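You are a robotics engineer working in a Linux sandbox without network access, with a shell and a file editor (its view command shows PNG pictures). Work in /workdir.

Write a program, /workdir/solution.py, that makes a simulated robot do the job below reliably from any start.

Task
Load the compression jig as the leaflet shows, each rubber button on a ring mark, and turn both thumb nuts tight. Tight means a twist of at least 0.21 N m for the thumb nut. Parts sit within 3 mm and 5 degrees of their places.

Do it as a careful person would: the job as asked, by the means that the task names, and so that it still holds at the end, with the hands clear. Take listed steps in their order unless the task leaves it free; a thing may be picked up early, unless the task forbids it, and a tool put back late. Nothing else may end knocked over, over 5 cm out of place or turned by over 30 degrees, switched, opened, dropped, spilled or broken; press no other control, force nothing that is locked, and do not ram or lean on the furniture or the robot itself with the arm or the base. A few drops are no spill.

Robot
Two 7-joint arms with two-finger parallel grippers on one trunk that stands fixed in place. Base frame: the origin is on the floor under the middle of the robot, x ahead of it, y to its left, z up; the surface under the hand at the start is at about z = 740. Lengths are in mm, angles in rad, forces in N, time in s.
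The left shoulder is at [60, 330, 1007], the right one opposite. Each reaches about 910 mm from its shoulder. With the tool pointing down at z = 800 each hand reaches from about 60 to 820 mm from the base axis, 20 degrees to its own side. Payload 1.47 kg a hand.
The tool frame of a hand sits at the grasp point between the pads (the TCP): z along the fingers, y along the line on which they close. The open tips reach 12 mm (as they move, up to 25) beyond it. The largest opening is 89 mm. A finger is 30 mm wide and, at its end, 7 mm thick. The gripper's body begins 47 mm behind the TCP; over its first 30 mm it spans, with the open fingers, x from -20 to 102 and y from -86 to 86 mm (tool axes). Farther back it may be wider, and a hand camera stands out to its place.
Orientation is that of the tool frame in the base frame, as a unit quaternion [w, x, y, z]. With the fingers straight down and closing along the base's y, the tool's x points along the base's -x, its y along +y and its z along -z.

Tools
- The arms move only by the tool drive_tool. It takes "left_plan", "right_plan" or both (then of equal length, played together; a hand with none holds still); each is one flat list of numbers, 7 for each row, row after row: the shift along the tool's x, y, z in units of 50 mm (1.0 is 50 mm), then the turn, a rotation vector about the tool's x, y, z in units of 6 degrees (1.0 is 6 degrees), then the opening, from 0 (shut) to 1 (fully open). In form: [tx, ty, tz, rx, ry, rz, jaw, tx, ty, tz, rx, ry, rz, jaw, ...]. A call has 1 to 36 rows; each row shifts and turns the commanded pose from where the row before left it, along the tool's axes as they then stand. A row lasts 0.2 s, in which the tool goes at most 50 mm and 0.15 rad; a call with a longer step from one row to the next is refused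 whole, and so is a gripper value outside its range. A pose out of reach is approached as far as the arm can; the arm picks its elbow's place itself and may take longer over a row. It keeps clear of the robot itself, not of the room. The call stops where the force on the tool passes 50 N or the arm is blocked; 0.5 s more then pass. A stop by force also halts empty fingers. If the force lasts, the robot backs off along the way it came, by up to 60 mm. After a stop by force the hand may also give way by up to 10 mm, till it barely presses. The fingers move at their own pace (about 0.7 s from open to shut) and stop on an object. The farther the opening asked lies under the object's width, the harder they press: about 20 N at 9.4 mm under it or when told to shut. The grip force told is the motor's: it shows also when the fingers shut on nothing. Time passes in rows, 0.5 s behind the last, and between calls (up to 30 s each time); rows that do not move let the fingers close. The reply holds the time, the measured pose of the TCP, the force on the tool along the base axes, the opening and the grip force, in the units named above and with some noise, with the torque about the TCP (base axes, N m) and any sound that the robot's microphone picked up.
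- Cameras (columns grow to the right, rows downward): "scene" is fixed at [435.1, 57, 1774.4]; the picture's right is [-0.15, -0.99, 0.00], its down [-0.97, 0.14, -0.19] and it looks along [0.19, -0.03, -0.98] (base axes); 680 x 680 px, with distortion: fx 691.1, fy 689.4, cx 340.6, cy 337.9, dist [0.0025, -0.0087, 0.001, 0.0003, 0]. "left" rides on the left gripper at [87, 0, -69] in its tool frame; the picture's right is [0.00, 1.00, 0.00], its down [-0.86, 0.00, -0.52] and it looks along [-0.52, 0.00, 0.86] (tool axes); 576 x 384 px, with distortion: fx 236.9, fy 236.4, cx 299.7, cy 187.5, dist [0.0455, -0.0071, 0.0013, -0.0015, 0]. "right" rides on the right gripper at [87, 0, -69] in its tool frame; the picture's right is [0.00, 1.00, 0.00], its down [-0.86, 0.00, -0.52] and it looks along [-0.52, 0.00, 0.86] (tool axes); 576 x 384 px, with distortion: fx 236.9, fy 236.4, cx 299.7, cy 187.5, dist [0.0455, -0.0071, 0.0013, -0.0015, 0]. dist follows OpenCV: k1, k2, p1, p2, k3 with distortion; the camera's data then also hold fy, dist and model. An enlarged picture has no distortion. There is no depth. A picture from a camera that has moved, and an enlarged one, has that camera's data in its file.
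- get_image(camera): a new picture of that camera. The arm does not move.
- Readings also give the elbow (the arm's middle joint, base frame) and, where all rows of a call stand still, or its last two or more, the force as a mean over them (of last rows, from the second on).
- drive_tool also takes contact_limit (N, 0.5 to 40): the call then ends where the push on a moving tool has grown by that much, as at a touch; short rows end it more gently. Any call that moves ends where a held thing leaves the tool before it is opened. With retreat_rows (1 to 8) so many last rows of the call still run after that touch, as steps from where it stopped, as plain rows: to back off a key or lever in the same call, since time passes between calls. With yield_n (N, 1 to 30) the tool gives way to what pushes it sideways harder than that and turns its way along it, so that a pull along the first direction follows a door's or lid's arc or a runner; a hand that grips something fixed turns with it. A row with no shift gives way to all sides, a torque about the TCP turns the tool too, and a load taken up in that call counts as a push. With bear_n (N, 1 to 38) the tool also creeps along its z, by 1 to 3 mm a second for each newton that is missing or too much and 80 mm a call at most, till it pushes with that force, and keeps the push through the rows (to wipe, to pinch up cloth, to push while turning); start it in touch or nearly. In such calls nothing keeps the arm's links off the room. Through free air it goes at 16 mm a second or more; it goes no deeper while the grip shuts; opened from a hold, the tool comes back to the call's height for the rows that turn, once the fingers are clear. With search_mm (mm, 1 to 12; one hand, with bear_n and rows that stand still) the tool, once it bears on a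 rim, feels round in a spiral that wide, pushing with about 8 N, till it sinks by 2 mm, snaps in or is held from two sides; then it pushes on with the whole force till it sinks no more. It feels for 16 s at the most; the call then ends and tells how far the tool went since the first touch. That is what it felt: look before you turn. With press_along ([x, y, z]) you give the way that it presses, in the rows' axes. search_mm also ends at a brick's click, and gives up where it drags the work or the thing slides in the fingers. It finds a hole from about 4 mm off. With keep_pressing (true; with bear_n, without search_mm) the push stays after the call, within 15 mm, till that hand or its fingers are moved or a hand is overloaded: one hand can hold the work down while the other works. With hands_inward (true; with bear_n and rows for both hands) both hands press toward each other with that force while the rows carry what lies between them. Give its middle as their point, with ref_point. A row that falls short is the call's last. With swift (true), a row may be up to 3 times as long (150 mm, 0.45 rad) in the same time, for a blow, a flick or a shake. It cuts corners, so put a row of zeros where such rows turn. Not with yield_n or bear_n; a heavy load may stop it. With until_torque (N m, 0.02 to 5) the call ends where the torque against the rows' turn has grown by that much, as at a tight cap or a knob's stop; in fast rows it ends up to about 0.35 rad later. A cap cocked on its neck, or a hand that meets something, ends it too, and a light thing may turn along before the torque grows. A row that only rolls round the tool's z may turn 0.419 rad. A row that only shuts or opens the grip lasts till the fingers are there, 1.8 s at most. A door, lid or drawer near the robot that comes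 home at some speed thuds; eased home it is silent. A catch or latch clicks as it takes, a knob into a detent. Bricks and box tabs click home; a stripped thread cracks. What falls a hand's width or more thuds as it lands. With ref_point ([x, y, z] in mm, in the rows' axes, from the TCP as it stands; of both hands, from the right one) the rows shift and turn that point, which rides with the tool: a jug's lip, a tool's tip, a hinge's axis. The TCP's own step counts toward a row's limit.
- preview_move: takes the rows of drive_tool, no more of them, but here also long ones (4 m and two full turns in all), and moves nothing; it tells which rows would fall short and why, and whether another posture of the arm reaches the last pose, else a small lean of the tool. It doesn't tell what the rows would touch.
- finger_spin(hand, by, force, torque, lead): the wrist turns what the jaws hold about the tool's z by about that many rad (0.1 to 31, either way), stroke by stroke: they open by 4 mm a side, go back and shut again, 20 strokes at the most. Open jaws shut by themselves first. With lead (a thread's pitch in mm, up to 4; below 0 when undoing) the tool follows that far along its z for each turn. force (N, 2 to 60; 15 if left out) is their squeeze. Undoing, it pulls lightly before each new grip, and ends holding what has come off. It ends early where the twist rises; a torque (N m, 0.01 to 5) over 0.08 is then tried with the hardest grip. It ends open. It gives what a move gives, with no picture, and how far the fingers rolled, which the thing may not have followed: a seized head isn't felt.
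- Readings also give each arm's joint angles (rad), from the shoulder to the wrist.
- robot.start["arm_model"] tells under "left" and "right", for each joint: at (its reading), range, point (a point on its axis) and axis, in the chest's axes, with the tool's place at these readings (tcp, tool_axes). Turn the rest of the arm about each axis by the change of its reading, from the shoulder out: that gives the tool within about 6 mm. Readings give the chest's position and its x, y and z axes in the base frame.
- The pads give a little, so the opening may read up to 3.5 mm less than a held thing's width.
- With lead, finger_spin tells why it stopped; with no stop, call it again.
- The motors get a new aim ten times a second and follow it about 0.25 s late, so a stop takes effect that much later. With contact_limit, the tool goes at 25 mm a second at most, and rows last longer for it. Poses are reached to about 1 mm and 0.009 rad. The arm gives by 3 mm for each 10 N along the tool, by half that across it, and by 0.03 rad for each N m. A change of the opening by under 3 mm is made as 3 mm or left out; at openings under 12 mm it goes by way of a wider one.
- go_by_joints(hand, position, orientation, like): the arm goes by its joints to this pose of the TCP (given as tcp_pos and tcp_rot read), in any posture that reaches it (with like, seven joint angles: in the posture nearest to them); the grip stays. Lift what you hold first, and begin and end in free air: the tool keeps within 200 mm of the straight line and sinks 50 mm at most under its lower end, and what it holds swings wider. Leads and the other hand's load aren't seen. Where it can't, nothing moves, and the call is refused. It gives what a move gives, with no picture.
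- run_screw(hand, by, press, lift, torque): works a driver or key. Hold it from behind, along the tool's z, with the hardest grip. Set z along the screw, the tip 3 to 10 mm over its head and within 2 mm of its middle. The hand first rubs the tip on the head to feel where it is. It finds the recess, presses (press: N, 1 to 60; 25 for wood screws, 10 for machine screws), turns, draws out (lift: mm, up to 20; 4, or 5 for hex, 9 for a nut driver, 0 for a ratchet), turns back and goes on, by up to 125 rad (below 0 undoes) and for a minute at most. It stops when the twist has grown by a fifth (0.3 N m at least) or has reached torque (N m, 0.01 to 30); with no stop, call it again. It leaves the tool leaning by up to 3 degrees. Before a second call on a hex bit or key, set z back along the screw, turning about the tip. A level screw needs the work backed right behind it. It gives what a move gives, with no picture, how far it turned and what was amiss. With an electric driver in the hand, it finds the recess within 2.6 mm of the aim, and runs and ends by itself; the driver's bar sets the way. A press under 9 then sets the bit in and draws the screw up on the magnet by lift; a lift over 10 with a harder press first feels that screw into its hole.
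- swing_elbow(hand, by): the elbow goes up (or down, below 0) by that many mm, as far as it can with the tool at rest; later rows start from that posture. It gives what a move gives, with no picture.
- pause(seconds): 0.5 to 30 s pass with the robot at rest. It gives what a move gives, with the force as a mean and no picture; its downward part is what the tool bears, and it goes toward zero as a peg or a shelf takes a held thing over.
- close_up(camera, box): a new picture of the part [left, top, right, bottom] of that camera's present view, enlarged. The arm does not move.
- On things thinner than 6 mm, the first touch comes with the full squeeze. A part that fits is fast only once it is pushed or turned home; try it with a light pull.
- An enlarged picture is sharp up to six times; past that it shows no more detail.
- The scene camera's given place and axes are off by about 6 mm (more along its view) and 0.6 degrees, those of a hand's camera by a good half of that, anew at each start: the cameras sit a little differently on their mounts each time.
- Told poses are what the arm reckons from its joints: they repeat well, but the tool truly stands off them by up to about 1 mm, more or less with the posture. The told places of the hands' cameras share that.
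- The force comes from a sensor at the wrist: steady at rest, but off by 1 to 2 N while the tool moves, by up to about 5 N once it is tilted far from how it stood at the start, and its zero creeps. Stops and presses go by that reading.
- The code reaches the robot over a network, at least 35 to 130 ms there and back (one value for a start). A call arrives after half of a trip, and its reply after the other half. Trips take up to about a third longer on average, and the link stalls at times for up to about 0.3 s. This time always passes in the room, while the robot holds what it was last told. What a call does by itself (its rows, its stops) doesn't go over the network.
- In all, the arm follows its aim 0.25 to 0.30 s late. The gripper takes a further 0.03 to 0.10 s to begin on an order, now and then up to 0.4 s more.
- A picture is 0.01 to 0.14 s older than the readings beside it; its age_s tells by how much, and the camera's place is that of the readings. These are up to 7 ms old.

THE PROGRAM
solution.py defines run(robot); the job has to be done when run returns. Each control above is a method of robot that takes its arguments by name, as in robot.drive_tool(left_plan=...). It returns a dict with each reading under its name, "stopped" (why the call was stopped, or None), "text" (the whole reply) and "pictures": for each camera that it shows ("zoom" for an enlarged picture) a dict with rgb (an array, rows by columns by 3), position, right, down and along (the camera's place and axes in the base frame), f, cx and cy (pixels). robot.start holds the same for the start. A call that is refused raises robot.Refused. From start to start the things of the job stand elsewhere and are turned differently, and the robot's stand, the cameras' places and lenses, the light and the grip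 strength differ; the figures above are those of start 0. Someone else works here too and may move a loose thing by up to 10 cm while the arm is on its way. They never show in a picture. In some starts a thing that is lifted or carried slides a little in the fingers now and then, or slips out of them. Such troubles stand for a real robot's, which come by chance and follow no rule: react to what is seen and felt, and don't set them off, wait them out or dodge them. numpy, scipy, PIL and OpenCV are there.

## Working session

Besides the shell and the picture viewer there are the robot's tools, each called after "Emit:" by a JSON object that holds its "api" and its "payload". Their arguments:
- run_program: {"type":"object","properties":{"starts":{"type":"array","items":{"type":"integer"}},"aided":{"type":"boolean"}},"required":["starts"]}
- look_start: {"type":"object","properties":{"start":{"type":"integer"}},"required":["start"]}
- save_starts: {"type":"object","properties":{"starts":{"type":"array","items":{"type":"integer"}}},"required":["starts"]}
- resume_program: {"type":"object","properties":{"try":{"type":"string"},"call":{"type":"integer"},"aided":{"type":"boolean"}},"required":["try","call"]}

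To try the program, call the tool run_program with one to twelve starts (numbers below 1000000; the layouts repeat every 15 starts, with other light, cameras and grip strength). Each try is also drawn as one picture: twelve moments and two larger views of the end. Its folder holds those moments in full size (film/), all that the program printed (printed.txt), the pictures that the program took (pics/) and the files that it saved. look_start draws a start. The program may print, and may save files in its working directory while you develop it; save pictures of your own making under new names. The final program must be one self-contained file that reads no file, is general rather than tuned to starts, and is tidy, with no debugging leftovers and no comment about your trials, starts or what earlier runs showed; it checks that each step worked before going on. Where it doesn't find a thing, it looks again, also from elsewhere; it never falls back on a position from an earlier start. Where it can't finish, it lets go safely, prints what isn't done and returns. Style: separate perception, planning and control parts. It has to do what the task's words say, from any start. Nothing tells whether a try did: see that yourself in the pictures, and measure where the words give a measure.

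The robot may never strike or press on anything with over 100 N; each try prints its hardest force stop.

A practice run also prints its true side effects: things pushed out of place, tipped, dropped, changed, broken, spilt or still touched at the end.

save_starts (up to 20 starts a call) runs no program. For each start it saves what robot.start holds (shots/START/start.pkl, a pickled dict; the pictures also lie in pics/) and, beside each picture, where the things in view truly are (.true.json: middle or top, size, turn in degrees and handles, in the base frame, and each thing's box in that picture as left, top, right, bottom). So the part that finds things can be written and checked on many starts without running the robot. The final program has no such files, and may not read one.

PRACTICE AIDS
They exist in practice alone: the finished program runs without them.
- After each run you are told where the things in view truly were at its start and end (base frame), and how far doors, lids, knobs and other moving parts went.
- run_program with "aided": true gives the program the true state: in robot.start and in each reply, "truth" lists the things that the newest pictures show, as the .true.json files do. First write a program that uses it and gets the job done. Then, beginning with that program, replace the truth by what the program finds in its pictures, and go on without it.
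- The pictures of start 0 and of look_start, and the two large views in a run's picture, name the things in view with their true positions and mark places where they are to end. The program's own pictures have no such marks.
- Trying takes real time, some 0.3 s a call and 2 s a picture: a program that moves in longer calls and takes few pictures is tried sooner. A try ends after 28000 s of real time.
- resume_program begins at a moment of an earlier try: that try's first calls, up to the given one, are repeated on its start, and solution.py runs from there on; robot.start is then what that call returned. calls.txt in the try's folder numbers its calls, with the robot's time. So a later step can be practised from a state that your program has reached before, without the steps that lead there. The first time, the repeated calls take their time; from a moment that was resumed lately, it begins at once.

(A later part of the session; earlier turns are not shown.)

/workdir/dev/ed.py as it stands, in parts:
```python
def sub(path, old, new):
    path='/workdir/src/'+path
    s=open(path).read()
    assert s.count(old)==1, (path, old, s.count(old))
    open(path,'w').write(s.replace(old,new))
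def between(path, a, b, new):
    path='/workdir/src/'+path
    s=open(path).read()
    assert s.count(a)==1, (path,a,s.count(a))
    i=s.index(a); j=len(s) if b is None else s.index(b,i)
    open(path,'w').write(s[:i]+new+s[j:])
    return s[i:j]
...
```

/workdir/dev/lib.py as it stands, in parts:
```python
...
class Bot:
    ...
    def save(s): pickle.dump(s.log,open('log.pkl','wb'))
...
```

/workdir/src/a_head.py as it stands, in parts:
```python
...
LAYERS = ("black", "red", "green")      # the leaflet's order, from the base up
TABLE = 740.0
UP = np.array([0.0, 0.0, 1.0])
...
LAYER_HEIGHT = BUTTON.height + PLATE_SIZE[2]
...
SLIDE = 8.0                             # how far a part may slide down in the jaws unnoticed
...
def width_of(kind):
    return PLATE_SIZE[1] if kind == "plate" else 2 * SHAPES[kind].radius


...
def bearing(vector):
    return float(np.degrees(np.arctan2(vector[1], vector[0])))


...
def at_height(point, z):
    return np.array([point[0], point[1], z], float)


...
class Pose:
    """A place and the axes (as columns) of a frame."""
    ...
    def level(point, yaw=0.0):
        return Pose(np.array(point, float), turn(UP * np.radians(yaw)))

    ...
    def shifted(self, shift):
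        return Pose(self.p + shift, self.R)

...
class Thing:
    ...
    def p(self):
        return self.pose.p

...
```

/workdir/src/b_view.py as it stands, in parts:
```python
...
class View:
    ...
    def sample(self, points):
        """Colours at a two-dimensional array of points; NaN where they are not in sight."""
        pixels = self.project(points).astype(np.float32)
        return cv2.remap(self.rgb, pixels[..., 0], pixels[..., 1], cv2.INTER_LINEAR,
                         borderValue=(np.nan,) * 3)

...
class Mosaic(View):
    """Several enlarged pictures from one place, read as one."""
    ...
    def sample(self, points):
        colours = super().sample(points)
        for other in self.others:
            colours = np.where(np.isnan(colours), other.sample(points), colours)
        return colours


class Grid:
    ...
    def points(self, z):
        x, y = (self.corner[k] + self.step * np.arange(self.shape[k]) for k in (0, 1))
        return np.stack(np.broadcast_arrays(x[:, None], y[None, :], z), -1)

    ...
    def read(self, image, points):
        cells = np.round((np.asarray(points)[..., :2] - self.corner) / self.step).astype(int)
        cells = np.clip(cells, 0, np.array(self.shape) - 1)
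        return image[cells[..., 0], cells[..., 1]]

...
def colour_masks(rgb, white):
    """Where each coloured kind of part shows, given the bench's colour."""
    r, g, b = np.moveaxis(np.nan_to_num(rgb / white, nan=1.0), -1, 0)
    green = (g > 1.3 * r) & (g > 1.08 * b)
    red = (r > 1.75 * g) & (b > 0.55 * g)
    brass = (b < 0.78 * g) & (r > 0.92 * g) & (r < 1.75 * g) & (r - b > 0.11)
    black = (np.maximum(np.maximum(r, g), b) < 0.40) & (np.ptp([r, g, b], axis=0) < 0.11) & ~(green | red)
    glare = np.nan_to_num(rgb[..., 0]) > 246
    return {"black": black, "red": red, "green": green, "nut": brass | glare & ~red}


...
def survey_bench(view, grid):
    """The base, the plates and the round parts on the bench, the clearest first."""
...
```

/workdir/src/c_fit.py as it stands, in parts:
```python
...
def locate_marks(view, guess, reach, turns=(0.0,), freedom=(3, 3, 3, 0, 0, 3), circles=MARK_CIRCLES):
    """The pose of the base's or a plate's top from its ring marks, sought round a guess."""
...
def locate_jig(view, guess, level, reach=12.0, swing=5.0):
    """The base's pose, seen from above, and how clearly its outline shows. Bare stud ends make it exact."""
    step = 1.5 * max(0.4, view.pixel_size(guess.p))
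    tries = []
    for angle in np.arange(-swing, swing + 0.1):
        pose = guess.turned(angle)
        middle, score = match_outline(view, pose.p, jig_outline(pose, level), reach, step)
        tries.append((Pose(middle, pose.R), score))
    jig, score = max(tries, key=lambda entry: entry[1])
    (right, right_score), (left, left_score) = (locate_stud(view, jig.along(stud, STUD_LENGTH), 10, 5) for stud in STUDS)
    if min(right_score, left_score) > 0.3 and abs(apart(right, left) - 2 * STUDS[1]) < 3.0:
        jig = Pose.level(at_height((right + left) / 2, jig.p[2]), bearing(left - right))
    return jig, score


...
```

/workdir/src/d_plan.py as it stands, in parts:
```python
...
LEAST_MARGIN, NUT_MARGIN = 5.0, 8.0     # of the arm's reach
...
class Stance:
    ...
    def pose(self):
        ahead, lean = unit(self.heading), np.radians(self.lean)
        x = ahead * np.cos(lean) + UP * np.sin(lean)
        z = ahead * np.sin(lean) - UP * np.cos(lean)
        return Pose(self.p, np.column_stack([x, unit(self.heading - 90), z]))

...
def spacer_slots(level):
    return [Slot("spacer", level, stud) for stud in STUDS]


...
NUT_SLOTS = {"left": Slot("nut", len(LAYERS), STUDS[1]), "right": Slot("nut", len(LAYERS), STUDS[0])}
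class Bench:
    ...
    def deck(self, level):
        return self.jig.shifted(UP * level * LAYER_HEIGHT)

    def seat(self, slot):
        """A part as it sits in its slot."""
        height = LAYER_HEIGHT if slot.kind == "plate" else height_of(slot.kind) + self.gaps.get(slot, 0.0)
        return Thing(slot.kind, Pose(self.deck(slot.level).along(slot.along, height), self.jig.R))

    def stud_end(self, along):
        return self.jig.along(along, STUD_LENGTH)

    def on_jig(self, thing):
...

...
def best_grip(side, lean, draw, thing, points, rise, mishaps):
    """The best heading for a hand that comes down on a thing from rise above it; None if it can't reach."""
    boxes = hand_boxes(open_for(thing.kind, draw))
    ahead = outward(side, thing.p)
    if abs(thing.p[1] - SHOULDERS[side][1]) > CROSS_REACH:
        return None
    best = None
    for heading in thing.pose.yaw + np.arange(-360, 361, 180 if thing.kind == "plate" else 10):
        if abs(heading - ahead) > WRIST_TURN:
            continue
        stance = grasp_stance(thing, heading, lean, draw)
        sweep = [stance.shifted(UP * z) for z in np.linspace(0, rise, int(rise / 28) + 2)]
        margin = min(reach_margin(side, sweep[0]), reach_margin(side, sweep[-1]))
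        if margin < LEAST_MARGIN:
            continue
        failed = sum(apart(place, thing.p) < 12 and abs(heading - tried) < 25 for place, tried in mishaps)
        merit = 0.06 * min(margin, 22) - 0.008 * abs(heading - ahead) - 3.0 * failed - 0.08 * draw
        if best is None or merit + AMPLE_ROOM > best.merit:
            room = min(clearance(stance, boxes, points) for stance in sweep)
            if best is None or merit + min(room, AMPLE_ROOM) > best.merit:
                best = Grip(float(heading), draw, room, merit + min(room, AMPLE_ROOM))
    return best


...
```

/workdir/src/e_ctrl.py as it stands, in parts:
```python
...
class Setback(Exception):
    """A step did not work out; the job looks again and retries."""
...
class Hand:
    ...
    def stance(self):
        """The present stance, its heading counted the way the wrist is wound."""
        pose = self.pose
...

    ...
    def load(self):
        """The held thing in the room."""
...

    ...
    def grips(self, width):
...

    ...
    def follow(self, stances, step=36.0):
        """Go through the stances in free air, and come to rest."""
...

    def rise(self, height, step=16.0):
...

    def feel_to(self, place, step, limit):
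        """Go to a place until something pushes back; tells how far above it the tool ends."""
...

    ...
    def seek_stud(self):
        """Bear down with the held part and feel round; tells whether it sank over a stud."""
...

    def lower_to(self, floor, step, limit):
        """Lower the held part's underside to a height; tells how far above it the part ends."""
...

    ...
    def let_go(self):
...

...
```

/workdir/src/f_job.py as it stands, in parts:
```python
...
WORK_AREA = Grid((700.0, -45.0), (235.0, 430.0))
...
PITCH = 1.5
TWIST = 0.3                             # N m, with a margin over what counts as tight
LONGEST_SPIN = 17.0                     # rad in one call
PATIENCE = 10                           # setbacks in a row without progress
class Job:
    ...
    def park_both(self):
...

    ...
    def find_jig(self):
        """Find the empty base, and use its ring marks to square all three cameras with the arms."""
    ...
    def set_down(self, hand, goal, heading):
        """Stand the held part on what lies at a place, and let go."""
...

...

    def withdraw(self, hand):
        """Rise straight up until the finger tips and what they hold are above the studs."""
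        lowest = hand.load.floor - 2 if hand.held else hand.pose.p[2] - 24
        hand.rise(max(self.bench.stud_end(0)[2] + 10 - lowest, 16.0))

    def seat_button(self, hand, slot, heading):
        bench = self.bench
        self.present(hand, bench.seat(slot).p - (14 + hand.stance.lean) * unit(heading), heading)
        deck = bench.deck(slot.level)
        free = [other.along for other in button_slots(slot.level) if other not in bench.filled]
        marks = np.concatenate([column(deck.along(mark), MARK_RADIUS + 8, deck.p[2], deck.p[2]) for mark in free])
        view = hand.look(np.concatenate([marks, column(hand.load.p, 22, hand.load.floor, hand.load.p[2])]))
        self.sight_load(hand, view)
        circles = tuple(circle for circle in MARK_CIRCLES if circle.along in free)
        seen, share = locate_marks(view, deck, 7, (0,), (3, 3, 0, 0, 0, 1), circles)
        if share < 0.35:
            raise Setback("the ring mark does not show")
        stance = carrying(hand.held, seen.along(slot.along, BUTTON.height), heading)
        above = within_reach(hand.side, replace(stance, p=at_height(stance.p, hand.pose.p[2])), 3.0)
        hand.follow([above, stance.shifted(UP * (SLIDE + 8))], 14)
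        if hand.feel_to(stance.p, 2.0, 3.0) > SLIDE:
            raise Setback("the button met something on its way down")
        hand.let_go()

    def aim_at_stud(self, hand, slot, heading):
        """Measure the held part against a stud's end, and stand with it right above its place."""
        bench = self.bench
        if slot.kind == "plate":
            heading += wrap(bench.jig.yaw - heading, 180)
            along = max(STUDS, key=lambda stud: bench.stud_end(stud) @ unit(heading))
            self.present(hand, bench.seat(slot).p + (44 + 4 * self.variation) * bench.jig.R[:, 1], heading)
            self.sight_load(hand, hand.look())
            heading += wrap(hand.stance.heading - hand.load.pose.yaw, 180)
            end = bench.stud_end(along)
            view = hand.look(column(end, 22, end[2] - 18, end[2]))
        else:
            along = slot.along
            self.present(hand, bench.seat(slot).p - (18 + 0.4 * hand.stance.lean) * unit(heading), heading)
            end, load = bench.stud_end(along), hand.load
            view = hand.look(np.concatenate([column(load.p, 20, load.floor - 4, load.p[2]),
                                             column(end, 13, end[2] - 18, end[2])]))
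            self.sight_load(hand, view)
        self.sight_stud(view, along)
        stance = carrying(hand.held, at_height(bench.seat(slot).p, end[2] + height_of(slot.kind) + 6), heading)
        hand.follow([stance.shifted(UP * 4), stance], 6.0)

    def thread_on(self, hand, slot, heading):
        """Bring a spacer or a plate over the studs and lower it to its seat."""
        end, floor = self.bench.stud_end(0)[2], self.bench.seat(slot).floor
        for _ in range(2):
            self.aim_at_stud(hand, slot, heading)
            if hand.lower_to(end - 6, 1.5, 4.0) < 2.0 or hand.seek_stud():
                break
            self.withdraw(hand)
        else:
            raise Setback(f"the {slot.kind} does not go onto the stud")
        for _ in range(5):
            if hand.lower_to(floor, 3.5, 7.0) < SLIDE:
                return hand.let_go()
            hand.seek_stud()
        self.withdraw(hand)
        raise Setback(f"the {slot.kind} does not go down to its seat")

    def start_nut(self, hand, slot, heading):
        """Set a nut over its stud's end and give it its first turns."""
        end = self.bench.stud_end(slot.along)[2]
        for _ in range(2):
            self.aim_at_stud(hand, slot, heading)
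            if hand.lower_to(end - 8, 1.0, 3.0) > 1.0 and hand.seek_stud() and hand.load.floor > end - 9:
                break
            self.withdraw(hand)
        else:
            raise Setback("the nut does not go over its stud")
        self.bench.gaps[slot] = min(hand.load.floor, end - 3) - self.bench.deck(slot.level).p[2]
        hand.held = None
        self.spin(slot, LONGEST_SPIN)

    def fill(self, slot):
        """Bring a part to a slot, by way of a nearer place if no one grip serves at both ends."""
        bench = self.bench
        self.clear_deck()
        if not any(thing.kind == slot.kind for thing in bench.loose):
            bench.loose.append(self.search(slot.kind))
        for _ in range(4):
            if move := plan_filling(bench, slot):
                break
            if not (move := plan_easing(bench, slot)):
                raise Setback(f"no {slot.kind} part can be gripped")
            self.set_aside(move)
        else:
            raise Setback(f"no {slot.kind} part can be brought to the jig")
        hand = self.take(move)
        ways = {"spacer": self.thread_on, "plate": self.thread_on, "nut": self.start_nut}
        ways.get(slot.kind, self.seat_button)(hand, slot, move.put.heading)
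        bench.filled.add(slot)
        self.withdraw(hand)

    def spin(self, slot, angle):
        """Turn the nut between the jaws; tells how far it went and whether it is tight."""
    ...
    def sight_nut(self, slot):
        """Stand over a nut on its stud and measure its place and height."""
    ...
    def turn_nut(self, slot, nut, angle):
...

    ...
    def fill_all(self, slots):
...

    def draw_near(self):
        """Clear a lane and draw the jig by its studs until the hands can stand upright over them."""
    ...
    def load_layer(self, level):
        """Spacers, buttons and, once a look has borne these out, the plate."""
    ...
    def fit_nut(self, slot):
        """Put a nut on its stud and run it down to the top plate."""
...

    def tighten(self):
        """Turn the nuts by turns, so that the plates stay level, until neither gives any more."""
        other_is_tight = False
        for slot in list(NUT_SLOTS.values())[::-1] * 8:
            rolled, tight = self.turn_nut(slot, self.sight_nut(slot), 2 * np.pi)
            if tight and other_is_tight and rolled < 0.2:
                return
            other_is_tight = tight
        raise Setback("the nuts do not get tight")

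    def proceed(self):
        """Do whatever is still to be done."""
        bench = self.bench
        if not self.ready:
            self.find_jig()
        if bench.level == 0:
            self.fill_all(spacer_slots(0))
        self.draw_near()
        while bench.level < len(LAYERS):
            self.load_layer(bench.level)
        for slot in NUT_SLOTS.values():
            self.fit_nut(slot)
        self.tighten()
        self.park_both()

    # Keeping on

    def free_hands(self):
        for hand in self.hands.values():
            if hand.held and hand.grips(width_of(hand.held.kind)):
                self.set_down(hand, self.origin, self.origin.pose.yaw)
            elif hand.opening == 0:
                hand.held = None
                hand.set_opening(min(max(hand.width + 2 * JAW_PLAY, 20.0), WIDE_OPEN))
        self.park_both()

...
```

```bash
cd /workdir; for f in dev/x3.py dev/dbg.py dev/ed.py dev/rs.py dev/off.py mk.sh; do echo "#### $f"; cat $f; done; ls dev runs
```

```text
#### dev/x3.py

def _show(r,tag):
    t=r.get('truth') or []
    print(tag,'t%.0f'%r['time'],' '.join('%s%s'%(list(map(int,x['centre'][:2])),int(x['yaw'])) for x in t if 'button' in x['name'] and x['centre'][2]>795),'|',' '.join('%s t%s'%(int(x['centre'][2]),x['tilt']) for x in t if 'steel' in x['name'] or 'nut' in x['name']))
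def _work(self):
    b=self.bench;self.setbacks=0
    self.hands['right'].rise(22.)
    for slot in NUT_SLOTS.values(): b.filled.add(slot);b.gaps[slot]=0.5
    for slot in NUT_SLOTS.values(): self.sight_nut(slot)
    tight=set()
    for k in range(14):
        slot=max(NUT_SLOTS.values(),key=lambda s:b.gaps[s]-10*(s in tight))
        nut=self.sight_nut(slot)
        lead=b.gaps[slot]-min(b.gaps.values())
        angle=np.clip(2*np.pi*(lead+0.35)/PITCH,1.0,6.3)
        rolled,t=self.turn_nut(slot,nut,angle)
        self.hands[slot.side].view()
        _show(self.link.readings,'%s %.1f/%.1f %s gaps %s'%(slot.side,rolled,angle,t,[round(g,2) for g in b.gaps.values()]))
        if t: tight.add(slot)
        if len(tight)==2: break
    self.park_both()
    return True
Job.work=_work
#### dev/dbg.py


# ---- practice-only logging ----
import pickle as _pk, time as _time
np.set_printoptions(precision=2,suppress=True,linewidth=200)
_TR=[];_LOG=[];_N=[0];_F=open('log.txt','w');_T=[0]
def _p(*a): print(*a,file=_F,flush=True)
_print=print
def _both(*a): _print('#%d'%_N[0],*a);_p('!!',*a)
_call0=Link.call
def _call(self,name,**a):
    r=_call0(self,name,**a);_N[0]+=1
    if r.get('truth'): _TR.append((_N[0],name,r['truth']))
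    if 'left_tcp_pos' in r and name not in('get_image','close_up'):
        sides=[k[:-5] for k in a if k.endswith('_plan')] or ([a['hand']] if 'hand' in a else ['left','right'])
        extra={k[:50]:str(v)[:230] for k,v in r.items() if k not in('text','pictures','truth','arm_model','time') and v is not None and not k.startswith(('left_','right_','chest')) and 'joints allow' not in k and not k.startswith('stopped in')}
        for h in sides:
            n=len(a.get(h+'_plan',[]))//7
            _p('  #%d %s %s t%.0f n%d'%(_N[0],name[:5],h[0],r['time'],n),np.array(r[h+'_tcp_pos']),'F',r[h+'_force'],'T',r[h+'_wrist_torque'],'w',r[h+'_gripper_width'],r[h+'_finger_force'],'j4,7',r[h+'_joint angles'][2],r[h+'_joint angles'][6],{k:v for k,v in a.items() if not k.endswith('_plan')} or '',extra or '')
    return r
Link.call=_call
_look0=Hand.view
def _look(self,*a,**k):
    v=_look0(self,*a,**k)
    _LOG.append(dict(n=_N[0],side=self.side,rgb=np.nan_to_num(v.rgb).astype(np.uint8),white=self.white,told=(v.told.p,v.told.R),focal=v.focal,centre=v.centre,dist=v.dist,mount=self.mount,tool=(self.pose.p,self.pose.R),width=self.width,args=[]))
    _p('  #%d look %s f%.0f'%(_N[0],self.side[0],v.focal[0]))
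    return v
Hand.view=_look
def _plain(x):
    if isinstance(x,Pose): return ('Pose',x.p,x.R)
    if isinstance(x,Thing): return ('Thing',x.kind,x.pose.p,x.pose.R)
    if isinstance(x,Grid): return ('Grid',np.array(x.middle),x.half,x.step)
    if isinstance(x,tuple) and x and isinstance(x[0],Circle): return ('Circles',[(c.along,c.radius,c.look) for c in x])
    return x
_depth=[0]
def _spy(name,show):
    f=globals()[name]
    def g(*a,**k):
        _depth[0]+=1
        try: r=f(*a,**k)
        finally: _depth[0]-=1
        if not _depth[0]:
            _p('    =',name,*show(a,r))
            if _LOG and isinstance(a[0],View) and not isinstance(a[0],Mosaic): _LOG[-1]['args'].append((name,[_plain(x) for x in a[1:]]))
        return r
    globals()[name]=g
def _d(g,p): return (g.inverse()@p).p,np.degrees(turn_vector(g.R.T@p.R))
def _ts(ts): return ' '.join('%s(%.0f,%.0f)%.2f'%(t.kind[:3],*t.p[:2],t.score) for t in ts)
def _m(m): return [None] if not m else ['%s %s(%d,%d)>(%d,%d) l%d h%d/%d d%d r%.1f/%.1f'%(m.side[0],m.thing.kind,*m.thing.p[:2],*m.goal.p[:2],m.lean,m.take.heading,m.put.heading,m.take.draw,m.take.room,m.put.room)]
_spy('locate_marks',lambda a,r:(r[0].p,*_d(a[1],r[0]),'q%.2f'%r[1]))
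_spy('locate_round_part',lambda a,r:(a[1],r[0].p,*_d(a[2],r[0]),'q%.2f'%r[1]))
_spy('locate_jig',lambda a,r:(r[0].p,'%.1f'%r[0].yaw,*_d(a[1],r[0]),'q%.2f'%r[1]))
_spy('locate_held_part',lambda a,r:(a[1].kind,r[0].p,*_d(a[1].pose,r[0]),'q%.2f'%r[1]))
_spy('locate_plate',lambda a,r:(r[0].p,*_d(a[1],r[0]),'q%.2f'%r[1]))
_spy('locate_stud',lambda a,r:(r[0],r[0]-a[1],'q%.2f'%r[1]))
_spy('spacer_score',lambda a,r:('q%.2f'%r,))
_spy('find_kind',lambda a,r:(_ts(r),))
_spy('find_round_parts',lambda a,r:(_ts(r),))
_spy('survey_bench',lambda a,r:(_ts(r.things),))
_spy('calibrate_mount',lambda a,r:(r[0][:3],r[0][3:]*1000,r[1].p,r[1].yaw,r[2]))
_spy('plan_filling',lambda a,r:_m(r));_spy('plan_aside',lambda a,r:_m(r));_spy('plan_drag',lambda a,r:(r,))
_JOB=[]
_init0=Job.__init__
def _init(self,robot): _init0(self,robot);_JOB.append(self)
Job.__init__=_init
_run0=run
def run(robot):
    global print
    t=_time.time()
    def print(*a,**k):
        if k: _print(*a,**k)
        else: _both(*a)
    try: _run0(robot)
    finally:
        _pk.dump(_LOG,open('log.pkl','wb'));_pk.dump(_TR,open('truth.pkl','wb'));_print('real %.0f s, cpu %.0f s'%(_time.time()-t,_time.process_time()))
#### dev/ed.py
def sub(path, old, new):
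    path='/workdir/src/'+path
    s=open(path).read()
    assert s.count(old)==1, (path, old, s.count(old))
    open(path,'w').write(s.replace(old,new))
def between(path, a, b, new):
    path='/workdir/src/'+path
    s=open(path).read()
    assert s.count(a)==1, (path,a,s.count(a))
    i=s.index(a); j=len(s) if b is None else s.index(b,i)
    open(path,'w').write(s[:i]+new+s[j:])
    return s[i:j]
A,B,C,P,E,J='a_head.py','b_view.py','c_fit.py','d_plan.py','e_ctrl.py','f_job.py'
#### dev/rs.py
"""rs.py RUN CALL LEVEL [nuts] -> dev/x_state.py : job state for a resume at a moment with empty hands."""
import sys,re,json,pickle,numpy as np
run,call,level=sys.argv[1],int(sys.argv[2]),int(sys.argv[3])
d='/workdir/runs/'+run
L=pickle.load(open(d+'/log.pkl','rb'))
lenses={k:json.load(open(f'{d}/pics/000_{k}.json')) for k in('left','right','scene')}
hands={}
for s in('left','right'):
    first=[l for l in L if l['side']==s][0];last=[l for l in L if l['side']==s and l['white'] is not None][0]
    p,R=first['tool'];hands[s]=dict(lens=((R.T@(first['told'][0]-p)).tolist(),(R.T@first['told'][1]).tolist()),mount=last['mount'].tolist(),white=last['white'].tolist())
n=0;jig=None;base=None;cal=None
for l in open(d+'/log.txt'):
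    m=re.match(r'  #(\d+)',l)
    if m: n=int(m.group(1))
    if n>call: break
    num=lambda s:[float(x) for x in re.findall(r'-?\d+\.?\d*',s)]
    if base is None and 'survey_bench' in l: base=num(re.search(r'bas\([^)]*\)',l).group(0))
    if 'calibrate_mount' in l: cal=num(l.split(']',2)[2])[:4];jig=cal
    if '= locate_jig' in l and float(l.split('q')[-1])>.4: jig=num(l)[:4]
st=dict(lenses=lenses,hands=hands,jig=jig,shift=[cal[0]-base[0],cal[1]-base[1],0],level=level)
open('/workdir/dev/x_state.py','w').write('\n_ST='+repr(st)+'''
_init1=Job.__init__
class _R:
    def __init__(s,r): s.r=r;s.start=dict(r.start);s.start['pictures']={k:dict(v,rgb=np.zeros((680,680,3) if k=='scene' else (384,576,3),np.uint8)) for k,v in _ST['lenses'].items()}
    def __getattr__(s,k): return getattr(s.r,k)
def _init2(self,robot):
    r=_R(robot)
    if 'left_tcp_pos' not in r.start: r.start.update({k:v for k,v in robot.pause(seconds=0.5).items() if k!='pictures'})
    _init1(self,r)
    for s,h in _ST['hands'].items():
        hand=self.hands[s];hand.lens=Pose(*map(np.array,h['lens']));hand.mount=np.array(h['mount']);hand.white=np.array(h['white']);hand.calibrated=True
        hand.opening=0.0 if hand.reading('finger_force')>5 else hand.width
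    self.scene_mount[:3]=View(self.link.lenses['scene']).told.R.T@np.array(_ST['shift'],float)
    self.bench.jig=Pose.level([*_ST['jig'][:2],756.0],_ST['jig'][3])
    for k in range(_ST['level']): self.bench.filled|=set(spacer_slots(k)+button_slots(k)+[Slot('plate',k)])
    self.ready=True;self.setbacks=2
Job.__init__=_init2
''')
#### dev/off.py
import pickle,glob,json,sys,time
from PIL import Image
exec(compile(''.join(open(f).read() for f in sorted(glob.glob('/workdir/src/*.py'))),'sol','exec'))
np.set_printoptions(precision=2,suppress=True,linewidth=200)
def load(run,hide=True):
    out={}
    for l in pickle.load(open(f'/workdir/runs/{run}/log.pkl','rb')):
        v=View.__new__(View);v.rgb=l['rgb'].astype(np.float32);h,w=v.rgb.shape[:2]
        if 'hid' in l: v.rgb[np.unpackbits(l['hid']).reshape(h,w)>0]=np.nan
        v.told=Pose(*l['told']);v.focal=l['focal'];v.centre=l['centre'];v.dist=l['dist'];v.mount=l['mount'];v.stand_at(v.told)
        v.tool=Pose(*l['tool']);v.width=l['width'];v.side=l['side'];v.mount=l['mount'];v.white=l.get('white');v.args=l['args'];out[l['n']]=v
        if 'hid' not in l and hide: v.hide(finger_solids(v.tool,v.width,1.2))
    return out
def img(v):
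    im=v.rgb.copy();im[np.isnan(im[...,0])]=(60,0,90);return im.astype(np.uint8)
def draw(im,v,pts,col=(255,0,0)):
    for u in v.project(pts): cv2.circle(im,(int(u[0]*16),int(u[1]*16)),8,col,-1,cv2.LINE_AA,4)
def sheet(ims,cols=3,name='a',w=500):
    ims=[cv2.resize(i,(w,int(w*i.shape[0]/i.shape[1])),interpolation=cv2.INTER_AREA) for i in ims]
    h=max(i.shape[0] for i in ims);ims=[np.pad(i,((0,h-i.shape[0]),(0,0),(0,0))) for i in ims]
    while len(ims)%cols: ims.append(ims[0]*0)
    Image.fromarray(np.vstack([np.hstack(ims[k:k+cols]) for k in range(0,len(ims),cols)])).save(f'/workdir/pics/{name}.png')
def label(im,t): cv2.putText(im,str(t),(4,20),0,.6,(255,255,0),2);return im

def unplain(x):
    if isinstance(x,tuple) and x and isinstance(x[0],str):
        if x[0]=='Pose': return Pose(x[1],x[2])
        if x[0]=='Thing': return Thing(x[1],Pose(x[2],x[3]))
        if x[0]=='Grid': return Grid(*x[1:])
        if x[0]=='Circles': return tuple(Circle(*c) for c in x[1])
    return x
#### mk.sh
#!/bin/sh
cd /workdir; cat src/*.py dev/dbg.py "$@" > solution.py; python -m py_compile solution.py && python -m pyflakes solution.py 2>/dev/null | head
dev:
dbg.py
drops.py
e1.py
e10.py
e2.py
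e3.py
e4.py
e5.py
e6.py
e7.py
e8.py
e9.py
ed.py
endb.py
endp.py
lg.sh
lib.py
m1.py
m2.py
m3.py
m4.py
off.py
q1.py
q2.py
q3.py
res.py
rs.py
show.py
slides.py
sp.py
t1.py
t10.py
t11.py
t2.py
t3.py
t4.py
t5.py
t6.py
t7.py
t8.py
t9.py
thr.py
tr.py
vis0.py
x1.py
x2.py
x3.py
x_state.py

runs:
002_start4
003_start4
004_start4
005_start4
006_start4
007_start4
008_start4
009_start0
009_start3
009_start6
009_start7
011_start4
012_start4
013_start3000
013_start3001
013_start3002
013_start3003
013_start3004
013_start3005
013_start3006
013_start3007
014_start3007
015_start3007
016_start3007
017_start3007
018_start3007
019_start3007
020_start4005
020_start4006
020_start4009
020_start4011
020_start4015
020_start4018
021_start4006
022_start4005
022_start4011
022_start4021
022_start4022
022_start4023
022_start4024
022_start4027
022_start4028
022_start4029
022_start4031
022_start4032
022_start4034
023_start4024
023_start4029
024_start4028
025_start4005
025_start4011
025_start4022
025_start4023
025_start4024
025_start4029
025_start4031
025_start4034
026_start4029
027_start4029
028_start4029
```

```bash
cd /workdir; cp -r src src_025; cat > /tmp/p1.py <<'EOF'
exec(open('/workdir/dev/ed.py').read())
sub(J,'''        hand.follow([stance.shifted(UP * 4), stance], 6.0)

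    def thread_on''','''        for height in (4.0, 0.0):       # the second, short move takes out what the first one missed by
            hand.follow([stance.shifted(UP * height)], 6.0)

    def thread_on''')
between(J,'    def withdraw(self, hand):','    def seat_button','''    def withdraw(self, hand):
        """Rise straight up until the empty fingers are above the studs."""
        hand.rise(max(self.bench.stud_end(0)[2] + 34 - hand.pose.p[2], 16.0))

    def pull_off(self, hand):
        """Lift the held part gently until it is above the studs; tells whether it came free."""
        height = self.bench.stud_end(0)[2] + 10 - hand.load.floor
        return height < 2 or hand.feel_to(hand.pose.p + UP * height, 2.5, 10.0) > -4

''')
between(J,'    def thread_on(self','    def fill(self','''    def thread_on(self, hand, slot, heading):
        """Bring a spacer or a plate over the studs and lower it to its seat."""
        end, floor = self.bench.stud_end(0)[2], self.bench.seat(slot).floor
        for _ in range(2):
            self.aim_at_stud(hand, slot, heading)
            if any(hand.lower_to(end - 6, 1.5, limit) < 2.0 for limit in (5.0, 9.0)) or hand.seek_stud():
                break
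            if not self.pull_off(hand):
                break
        else:
            raise Setback(f"the {slot.kind} does not go onto the stud")
        if not any(hand.lower_to(floor, 3.5, limit) < SLIDE for limit in (7.0, 7.0, 10.0, 13.0)):
            raise Setback(f"the {slot.kind} does not go down to its seat")
        hand.let_go()

    def start_nut(self, hand, slot, heading):
        """Set a nut over its stud's end and give it its first turns."""
        end = self.bench.stud_end(slot.along)[2]
        for _ in range(2):
            self.aim_at_stud(hand, slot, heading)
            hand.lower_to(end - 9, 1.0, 3.0)
            entered = hand.load.floor < end - 1.8 or hand.seek_stud()
            if entered and hand.load.floor > end - 7.5 or not self.pull_off(hand):
                break
        else:
            raise Setback("the nut does not go over its stud")
        self.bench.gaps[slot] = min(hand.load.floor, end - 3) - self.bench.deck(slot.level).p[2]
        hand.held = None
        self.spin(slot, LONGEST_SPIN)

''')
between(J,'    def tighten(self):','    # Keeping on','''    def tighten(self):
        """Turn the higher nut just past the other, so that the plates stay level, until neither gives any more."""
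        gaps, tight = self.bench.gaps, set()
        for _ in range(40):
            slot = max(set(NUT_SLOTS.values()) - tight, key=gaps.get)
            nut = self.sight_nut(slot)
            travel = gaps[slot] - min(gaps.values()) + LEAPFROG
            rolled, firm = self.turn_nut(slot, nut, 2 * np.pi * min(travel / PITCH, 1.0))
            tight = tight if rolled < 0.6 else set()
            tight |= {slot} if firm else set()
            if len(tight) == len(NUT_SLOTS):
                return
        raise Setback("the nuts do not get tight")

    def proceed(self):
        """Do whatever is still to be done."""
        bench = self.bench
        if not self.ready:
            self.find_jig()
        if bench.level == 0:
            self.fill_all(spacer_slots(0))
        while bench.level < len(LAYERS):
            self.draw_near()
            self.load_layer(bench.level)
        for slot in NUT_SLOTS.values():
            self.fit_nut(slot)
        self.tighten()
        self.park_both()

''')
sub(J,'''LONGEST_SPIN = 17.0 ''','''LEAPFROG = 0.35                         # how far one nut may get ahead of the other
LONGEST_SPIN = 17.0 ''')
sub(J,'''            if hand.held and hand.grips(width_of(hand.held.kind)):
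                self.set_down(hand, self.origin, self.origin.pose.yaw)
            elif hand.opening == 0:''','''            holds = hand.held and hand.grips(width_of(hand.held.kind))
            if holds and (not self.bench.on_jig(hand.load) or self.pull_off(hand)):
                self.set_down(hand, self.origin, self.origin.pose.yaw)
            elif hand.opening == 0:''')
sub(B,'''    glare = np.nan_to_num(rgb[..., 0]) > 246
''','''    glare = (np.nan_to_num(rgb[..., 0]) > 246) | (r > 1.25) & (b < 0.97 * g)
''')
sub(C,'''        jig = Pose.level(at_height((right + left) / 2, jig.p[2]), bearing(left - right))
    return jig, score''','''        return Pose.level(at_height((right + left) / 2, jig.p[2]), bearing(left - right)), score
    top, share = locate_marks(view, jig.shifted(UP * level * LAYER_HEIGHT), 9, (-2, 0, 2))
    return (Pose(at_height(top.p, jig.p[2]), top.R) if share > 0.6 else jig), score''')
sub(C,'''"""The base's pose, seen from above, and how clearly its outline shows. Bare stud ends make it exact."""''','''"""The base's pose, seen from above, and how clearly its outline shows. Stud ends or marks make it exact."""''')
sub(P,'''        if margin < LEAST_MARGIN:
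            continue''','''        if margin < (1.0 if thing.kind == "nut" and thing.floor > TABLE + 40 else LEAST_MARGIN):
            continue''')
EOF
python /tmp/p1.py && ./mk.sh; ls runs/025_start4034 runs/025_start4034/pics | head -40; cat dev/lg.sh; dev/lg.sh 025_start4034 240 280 200
```

```text
runs/025_start4034:
calls.txt
film
film.png
log.pkl
log.txt
pics
printed.txt
solution.py
truth.pkl

runs/025_start4034/pics:
000_left.json
000_left.png
000_right.json
000_right.png
000_scene.json
000_scene.png
004_zoom.json
004_zoom.png
005_zoom.json
005_zoom.png
009_left.json
009_left.png
013_left.json
013_left.png
016_left.json
016_left.png
022_right.json
022_right.png
025_right.json
025_right.png
029_right.json
029_right.png
032_zoom.json
032_zoom.png
033_zoom.json
033_zoom.png
037_right.json
037_right.png
#!/bin/bash
# lg.sh RUN from to [width]
awk -v a=$2 -v b=$3 '{ if (match($0,/^  #[0-9]+/)) n=substr($0,4,RLENGTH-3)+0; if (n>=a && n<=b) print }' /workdir/runs/$1/log.txt | sed -E "s/ T \[[^]]*\]//; s/ j4,7 [-0-9.]+ [-0-9.]+//; s/\{'contact_limit': ([0-9.]+)\}/cl\1/; s/drive //; s/ t[0-9]+ / /; s/\{'stopped': .stopped in row ([0-9]+)[^:]*: (.{25}).*/STOP\1 \2/; s/locate_//; s/  +/ /g; s/\[0. 0. 0.\] //; s/\[ /[/g" | cut -c1-${4:-170}
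 #240 r n15 [537.2 -89.1 826.5] F [-0.2, 0.0, 0.1] w 33.5 0.2 
 #241 swing r n0 [537.1 -89. 826.4] F [-0.2, 0.0, 0.1] w 33.5 0.1 {'hand': 'right', 'by': 200.0} {'right hand out of reach, approached as far as the ': 'row 1'}
 #242 look r f237
 = find_kind spa(535,-90)0.80
 = round_part spacer [535.99 -89.67 749.4 ] [0.79 -0.07 0. ] q0.79
 = find_round_parts nut(570,-142)0.94 spa(536,-90)0.78
 #243 r n5 [535.5 -89.5 781.7] F [0.0, -0.2, 0.1] w 33.5 0.1 
 #244 r n6 [535.6 -90.4 768.6] F [-0.1, 0.0, 0.0] w 33.5 0.1 cl4.0 
 #245 r n1 [535.7 -90.4 768.8] F [-0.1, -0.1, 0.4] w 23.9 23.6 
 #246 r n4 [535.9 -90.4 792.8] F [-0.1, -0.2, -0.1] w 0.0 19.7 STOP4 the held thing left the t
!! Setback: the spacer part has left the right hand
 #247 r n1 [535.9 -90.4 792.8] F [-0.2, -0.2, 0.0] w 20.0 0.1 
 #248 r n15 [330.3 -430. 930.1] F [0.1, 0.3, 0.4] w 20.0 0.0 
 #249 r n18 [673. -4.1 880. ] F [0.1, 0.6, 1.0] w 88.9 0.0 
 #250 swing r n0 [672.9 -4.3 880.2] F [0.2, 0.6, 1.0] w 88.9 0.0 {'hand': 'right', 'by': 200.0} {'right hand out of reach, approached as far as the ': 'row 1'}
 #251 look r f435
 = jig [720.54 0.21 756. ] 89.7 [-0.06 -1.42 0. ] [0. 0. 0.06] q0.69
 = spacer_score q0.14
 = spacer_score q0.11
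 = find_round_parts 
 #252 r n18 [327.6 -429.4 929.2] F [-0.1, -0.1, 0.0] w 88.9 0.1 
 = survey_bench nut(569,-143)0.98 nut(634,-106)0.98 gre(750,-225)0.95 gre(694,-200)0.95 gre(642,-341)0.95 spa(526,47)0.86 pla(580,201)0.67 bas(737,14)0.47 bas(880,-60)0.32 bas(466,-10)0.22
 = plan_filling r spacer(526,47)>(720,-71) l4 h40/19 d0 r20.0/12.1
 #255 r n18 [524.8 47.7 824.9] F [0.0, 0.0, 0.0] w 33.5 0.1 
 #256 swing r n0 [524.5 47.9 825.2] F [0.1, 0.1, 0.2] w 33.5 0.2 {'hand': 'right', 'by': 200.0} {'right hand out of reach, approached as far as the ': 'row 1'}
 #257 look r f237
 = find_kind spa(525,48)0.83
 = round_part spacer [525.22 48.05 749.4 ] [0.42 -0.15 0. ] q0.82
 = find_round_parts spa(525,48)0.81
 #258 r n5 [525.3 47.7 781.9] F [0.0, 0.0, 0.2] w 33.5 0.1 
 #259 r n6 [525.3 47.7 767.5] F [0.0, 0.5, 0.3] w 33.5 0.1 cl4.0 
 #260 r n1 [525.2 47.6 767.5] F [-0.1, 0.5, 0.6] w 23.7 23.8 
 #261 r n4 [524.9 47.5 791.1] F [-0.1, 0.0, -0.2] w 23.7 24.2 
 #262 r n12 [701.3 -79.1 872.1] F [-0.4, -0.1, -0.1] w 23.7 23.6 
 #263 swing r n0 [701.2 -79. 872.2] F [-0.5, -0.1, 0.0] w 23.7 24.2 {'hand': 'right', 'by': 200.0} {'right hand out of reach, approached as far as the ': 'row 1'}
 #264 look r f766
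 = held_part spacer [701.48 -78.87 854.1 ] [-0.03 0.07 0. ] q0.67
 = stud [720.04 -72.04 829.5 ] [-0.16 -0.25 0. ] q0.81
 #265 r n7 [719.4 -72.7 863. ] F [0.0, -0.2, 0.0] w 23.7 23.9 
 #266 r n9 [719.9 -72. 850.9] F [0.0, 0.1, 0.0] w 23.7 23.9 cl4.0 
 #267 r n8 [719.8 -72.1 824.2] F [-0.3, -0.1, 0.2] w 23.7 24.1 cl7.0 
 #268 r n1 [719.8 -72.1 824.3] F [-0.4, -0.2, 0.1] w 33.5 0.1 
 #269 r n5 [719.8 -71.8 863.4] F [-0.3, 0.0, 0.4] w 33.5 0.0 
 #270 r n10 [498.6 -114.7 919.6] F [0.3, 0.0, 0.3] w 88.9 0.1 
 #271 swing r n0 [498.7 -114.6 919.6] F [0.3, 0.0, 0.2] w 88.9 0.0 {'hand': 'right', 'by': 200.0} {'right hand out of reach, approached as far as the ': 'row 1'}
 #272 look r f237
 = survey_bench nut(570,-142)0.98 nut(635,-105)0.98 gre(696,-201)0.94 spa(539,-87)0.62
 = plan_filling l spacer(539,-87)>(720,71) l4 h-40/-20 d0 r20.0/12.1
 #273 r n13 [329.7 -430.7 930. ] F [-0.4, 0.0, 0.3] w 88.9 0.0 
 #274 l n19 [537.8 -87.1 825.5] F [0.3, 0.4, 0.4] w 33.5 0.2 
 #275 swing l n0 [537.9 -86.9 825.7] F [0.1, 0.5, 0.1] w 33.5 0.0 {'hand': 'left', 'by': 200.0} {'left hand out of reach, approached as far as the a': 'row 1'}
 #276 look l f237
 = find_kind 
!! Setback: the spacer part is no longer where it was
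 #277 l n19 [329. 429.2 930.4] F [0.3, 0.2, 0.2] w 33.5 0.0 
 #278 l n18 [673.7 6.3 883.4] F [0.0, 0.3, 0.4] w 88.4 0.0 
 #279 swing l n0 [673.5 6.5 883.1] F [0.0, 0.3, 0.7] w 88.4 0.1 {'hand': 'left', 'by': 200.0} {'left hand out of reach, approached as far as the a': 'row 1'}
 #280 look l f435
 = jig [718.84 0.2 756. ] 89.6 [0.23 1.54 0. ] [0. 0. -0.1] q0.68
 = spacer_score q0.63
 = spacer_score q0.11
 = find_round_parts spa(718,-71)0.59
```

```bash
cd /workdir; cat > dev/h1.py <<'EOF'
exec(open('/workdir/dev/off.py').read())
def pic(run,n):
    f=glob.glob(f'/workdir/runs/{run}/pics/{n:03d}_*.json')[0]
    d=json.load(open(f));d['rgb']=np.array(Image.open(f[:-5]+'.png').convert('RGB'));return d
def scene(run,n): return Mosaic([pic(run,n),pic(run,n+1)],np.zeros(6))
EOF
cat > /tmp/a.py <<'EOF'
exec(open('/workdir/dev/h1.py').read())
v=scene('025_start4034',253)
rgb=v.sample(WORK_AREA.points(TABLE))
s=survey_bench(v,WORK_AREA)
im=np.nan_to_num(rgb).astype(np.uint8)[::-1,::-1].copy()
b=(s.bare[::-1,::-1]*255).astype(np.uint8)
Image.fromarray(np.vstack([im,np.dstack([b]*3)])).save('/workdir/pics/a.png')
EOF
python /tmp/a.py
```

```text
Traceback (most recent call last):
  File "/tmp/a.py", line 2, in <module>
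    v=scene('025_start4034',253)
  File "<string>", line 5, in scene
  File "<string>", line 3, in pic
IndexError: list index out of range
```

View /workdir/pics/a.png

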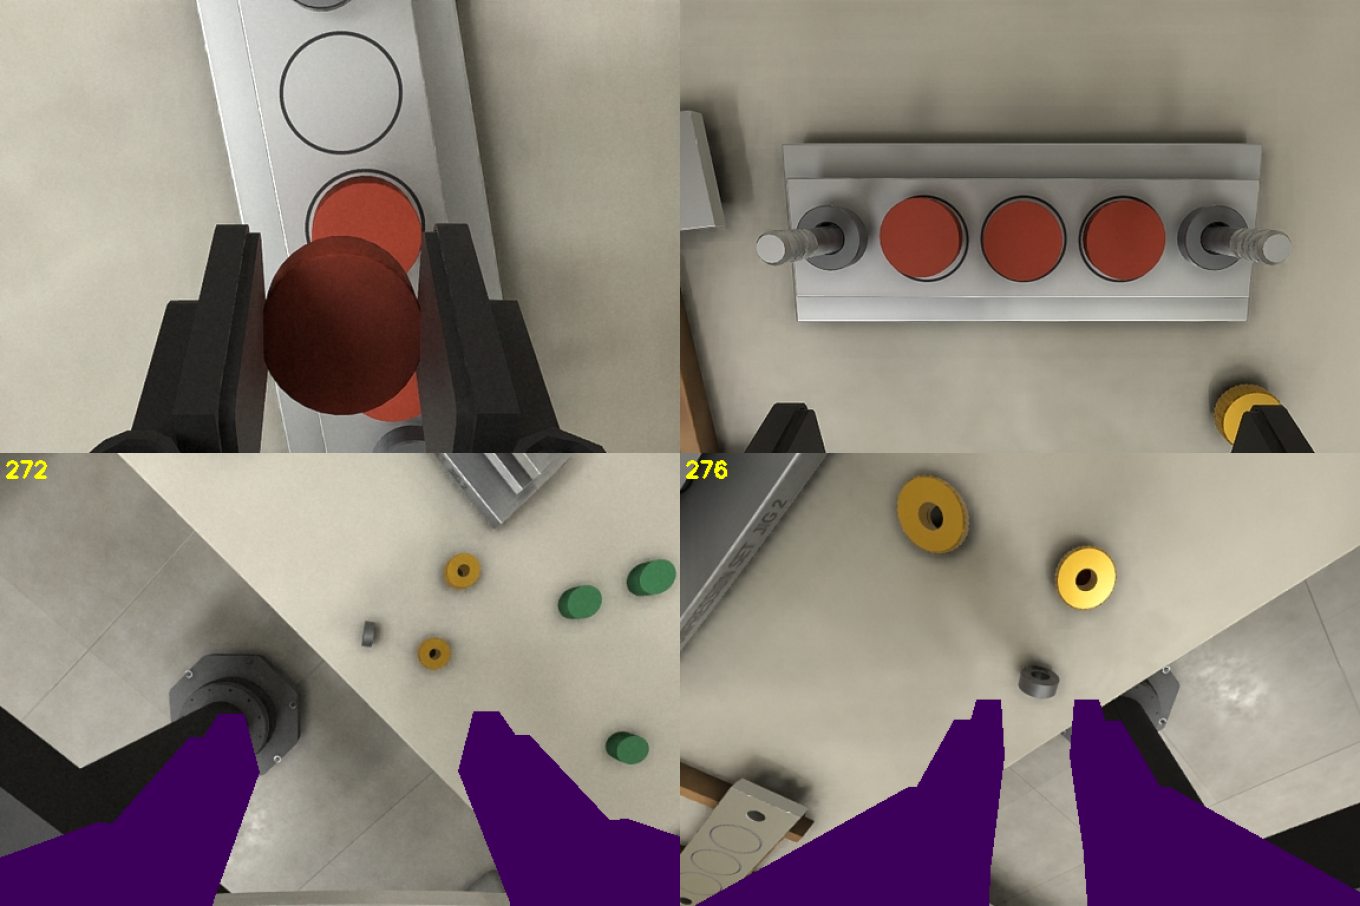

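```bash
cd /workdir; ls runs/025_start4034/pics/*.png | xargs -n1 basename | tr '\n' ' '; echo; ls runs/025_start4034/film; du -sh runs; df -h /workdir | tail -1; nproc
```

```text
000_left.png 000_right.png 000_scene.png 004_zoom.png 005_zoom.png 009_left.png 013_left.png 016_left.png 022_right.png 025_right.png 029_right.png 032_zoom.png 033_zoom.png 037_right.png 045_zoom.png 056_right.png 064_zoom.png 074_zoom.png 075_zoom.png 094_zoom.png 098_left.png 106_zoom.png 116_right.png 124_zoom.png 132_right.png 140_zoom.png 149_zoom.png 152_left.png 160_left.png 161_zoom.png 170_zoom.png 175_right.png 183_zoom.png 193_left.png 200_zoom.png 211_right.png 218_zoom.png 226_right.png 233_zoom.png 241_right.png 248_zoom.png 257_zoom.png 260_left.png 268_left.png 269_zoom.png 278_zoom.png 282_right.png 292_zoom.png 294_zoom.png 295_zoom.png 298_right.png 305_zoom.png 314_right.png 318_left.png 323_zoom.png 325_zoom.png 326_zoom.png 329_right.png 333_left.png 338_zoom.png 340_zoom.png 341_zoom.png 344_right.png 347_right.png 351_left.png 356_right.png 359_right.png 363_left.png 367_zoom.png 369_zoom.png 370_zoom.png 374_right.png 378_left.png 382_zoom.png 384_zoom.png 385_zoom.png 388_right.png 392_right.png 396_left.png 400_right.png 403_right.png 407_left.png 412_zoom.png 414_zoom.png 415_zoom.png 418_right.png 422_left.png 426_zoom.png 428_zoom.png 429_zoom.png 433_right.png 436_right.png 440_left.png 444_right.png 447_right.png 451_left.png 456_zoom.png 458_zoom.png 459_zoom.png 462_right.png 466_left.png 470_zoom.png 472_zoom.png 473_zoom.png 477_right.png 481_left.png 485_zoom.png 487_zoom.png 488_zoom.png 491_right.png 494_right.png 498_left.png 503_right.png 506_right.png 510_left.png 
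00_0s.png
01_47s.png
02_73s.png
03_114s.png
04_163s.png
05_208s.png
06_295s.png
07_365s.png
08_508s.png
09_705s.png
10_787s.png
11_895s.png
2.4G	runs
/dev/vda        252G  4.0G   78G   5% /
2
```

```bash
cd /workdir; cat > /tmp/a.py <<'EOF'
exec(open('/workdir/dev/h1.py').read())
v=scene('025_start4034',294)
rgb=v.sample(WORK_AREA.points(TABLE))
s=survey_bench(v,WORK_AREA)
im=np.nan_to_num(rgb).astype(np.uint8)[::-1,::-1].copy()
b=(s.bare[::-1,::-1]*255).astype(np.uint8)
Image.fromarray(np.vstack([im,np.dstack([b]*3)])).save('/workdir/pics/a.png')
EOF
python /tmp/a.py
```

```text
(no output)
```

View /workdir/pics/a.png

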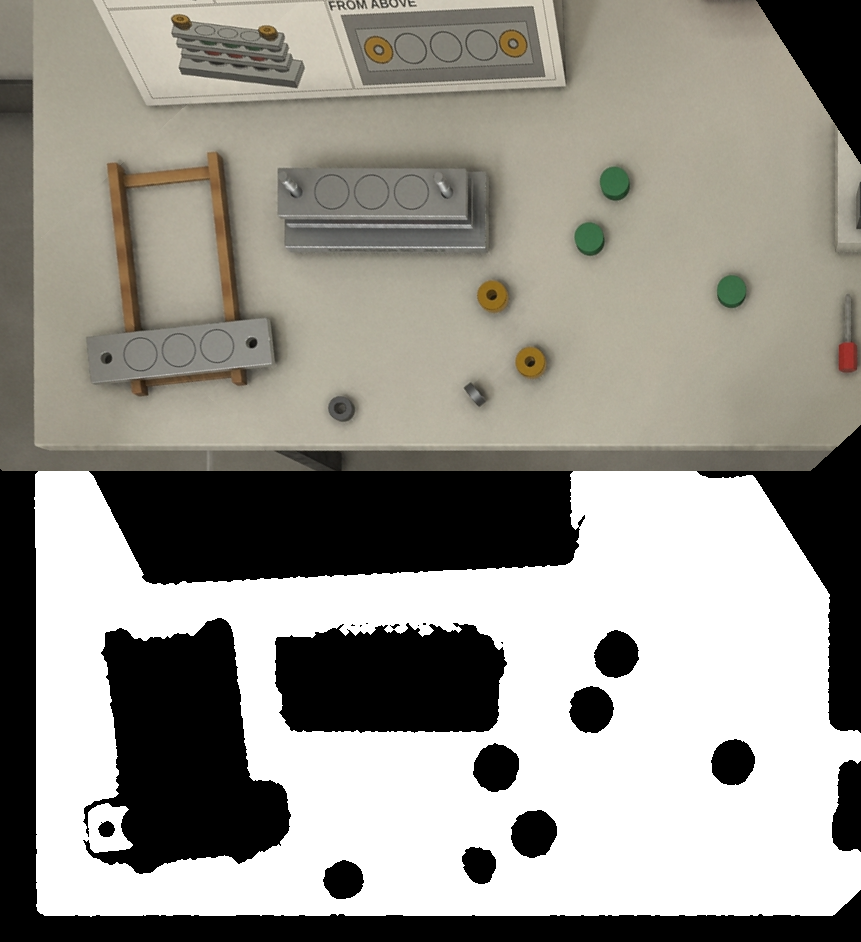

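```bash
cd /workdir; cat dev/drops.py; python dev/drops.py 'runs/0[12]*' | cut -c1-230
```

```text
import re,sys,glob
for f in sorted(glob.glob(sys.argv[1]+'/log.txt')):
    L=[l for l in open(f)];last=None;grips=0
    for i,l in enumerate(L):
        m=re.match(r'  #(\d+) (\w+) (\w) t(\d+) n(\d+) \[\s*([-\d.]+)\s+([-\d.]+)\s+([-\d.]+).* w ([\d.]+) ([\d.]+)',l)
        if not m: continue
        if m.group(5)=='1' and float(m.group(10))>10: last=m;grips+=1
        if 'held thing left' in l or (last and last.group(3)==m.group(3) and float(m.group(9))<2 and float(last.group(9))>9):
            print(f.split('/')[-2],'#'+m.group(1),'grip',grips,'w',last.group(9),'from',last.group(6,7,8),'at',m.group(6,7,8),'calls',int(m.group(1))-int(last.group(1)),'dt',int(m.group(4))-int(last.group(4)));last=None
020_start4009 #31 grip 1 w 23.9 from ('677.3', '-53.2', '770.8') at ('753.3', '-85.1', '794.7') calls 6 dt 12
020_start4015 #141 grip 11 w 23.5 from ('576.3', '-77.', '768.') at ('651.', '-79.', '852.5') calls 2 dt 3
020_start4018 #27 grip 1 w 23.6 from ('656.3', '-130.4', '771.3') at ('707.5', '-107.1', '872.6') calls 2 dt 3
022_start4005 #289 grip 21 w 28.7 from ('631.5', '-92.8', '768.5') at ('721.5', '67.6', '855.7') calls 6 dt 28
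022_start4005 #309 grip 22 w 29.2 from ('536.1', '-91.4', '768.6') at ('722.5', '67.3', '855.7') calls 6 dt 29
022_start4021 #235 grip 18 w 23.6 from ('516.', '38.2', '767.7') at ('689.1', '75.', '873.6') calls 2 dt 4
022_start4024 #224 grip 16 w 46.1 from ('758.8', '251.1', '777.8') at ('758.8', '252.1', '801.9') calls 1 dt 2
022_start4024 #720 grip 51 w 27.5 from ('717.8', '31.4', '828.') at ('631.5', '77.', '785.') calls 2 dt 4
022_start4029 #40 grip 2 w 23.8 from ('673.2', '22.', '770.8') at ('673.1', '22.2', '794.4') calls 1 dt 1
022_start4029 #330 grip 28 w 28.8 from ('530.2', '-134.1', '768.3') at ('721.6', '66.9', '854.8') calls 16 dt 44
022_start4029 #345 grip 29 w 29.2 from ('639.3', '-117.4', '770.6') at ('638.5', '-117.4', '794.2') calls 1 dt 1
022_start4029 #359 grip 30 w 29.5 from ('639.4', '-115.4', '770.') at ('577.1', '-123.', '784.1') calls 2 dt 3
022_start4031 #323 grip 24 w 46.1 from ('545.2', '199.4', '774.7') at ('621.5', '128.9', '820.4') calls 2 dt 2
025_start4024 #470 grip 29 w 28.5 from ('552.6', '-74.6', '769.2') at ('638.2', '-76.2', '856.') calls 2 dt 3
025_start4034 #246 grip 15 w 23.9 from ('535.7', '-90.4', '768.8') at ('535.9', '-90.4', '792.8') calls 1 dt 1
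```

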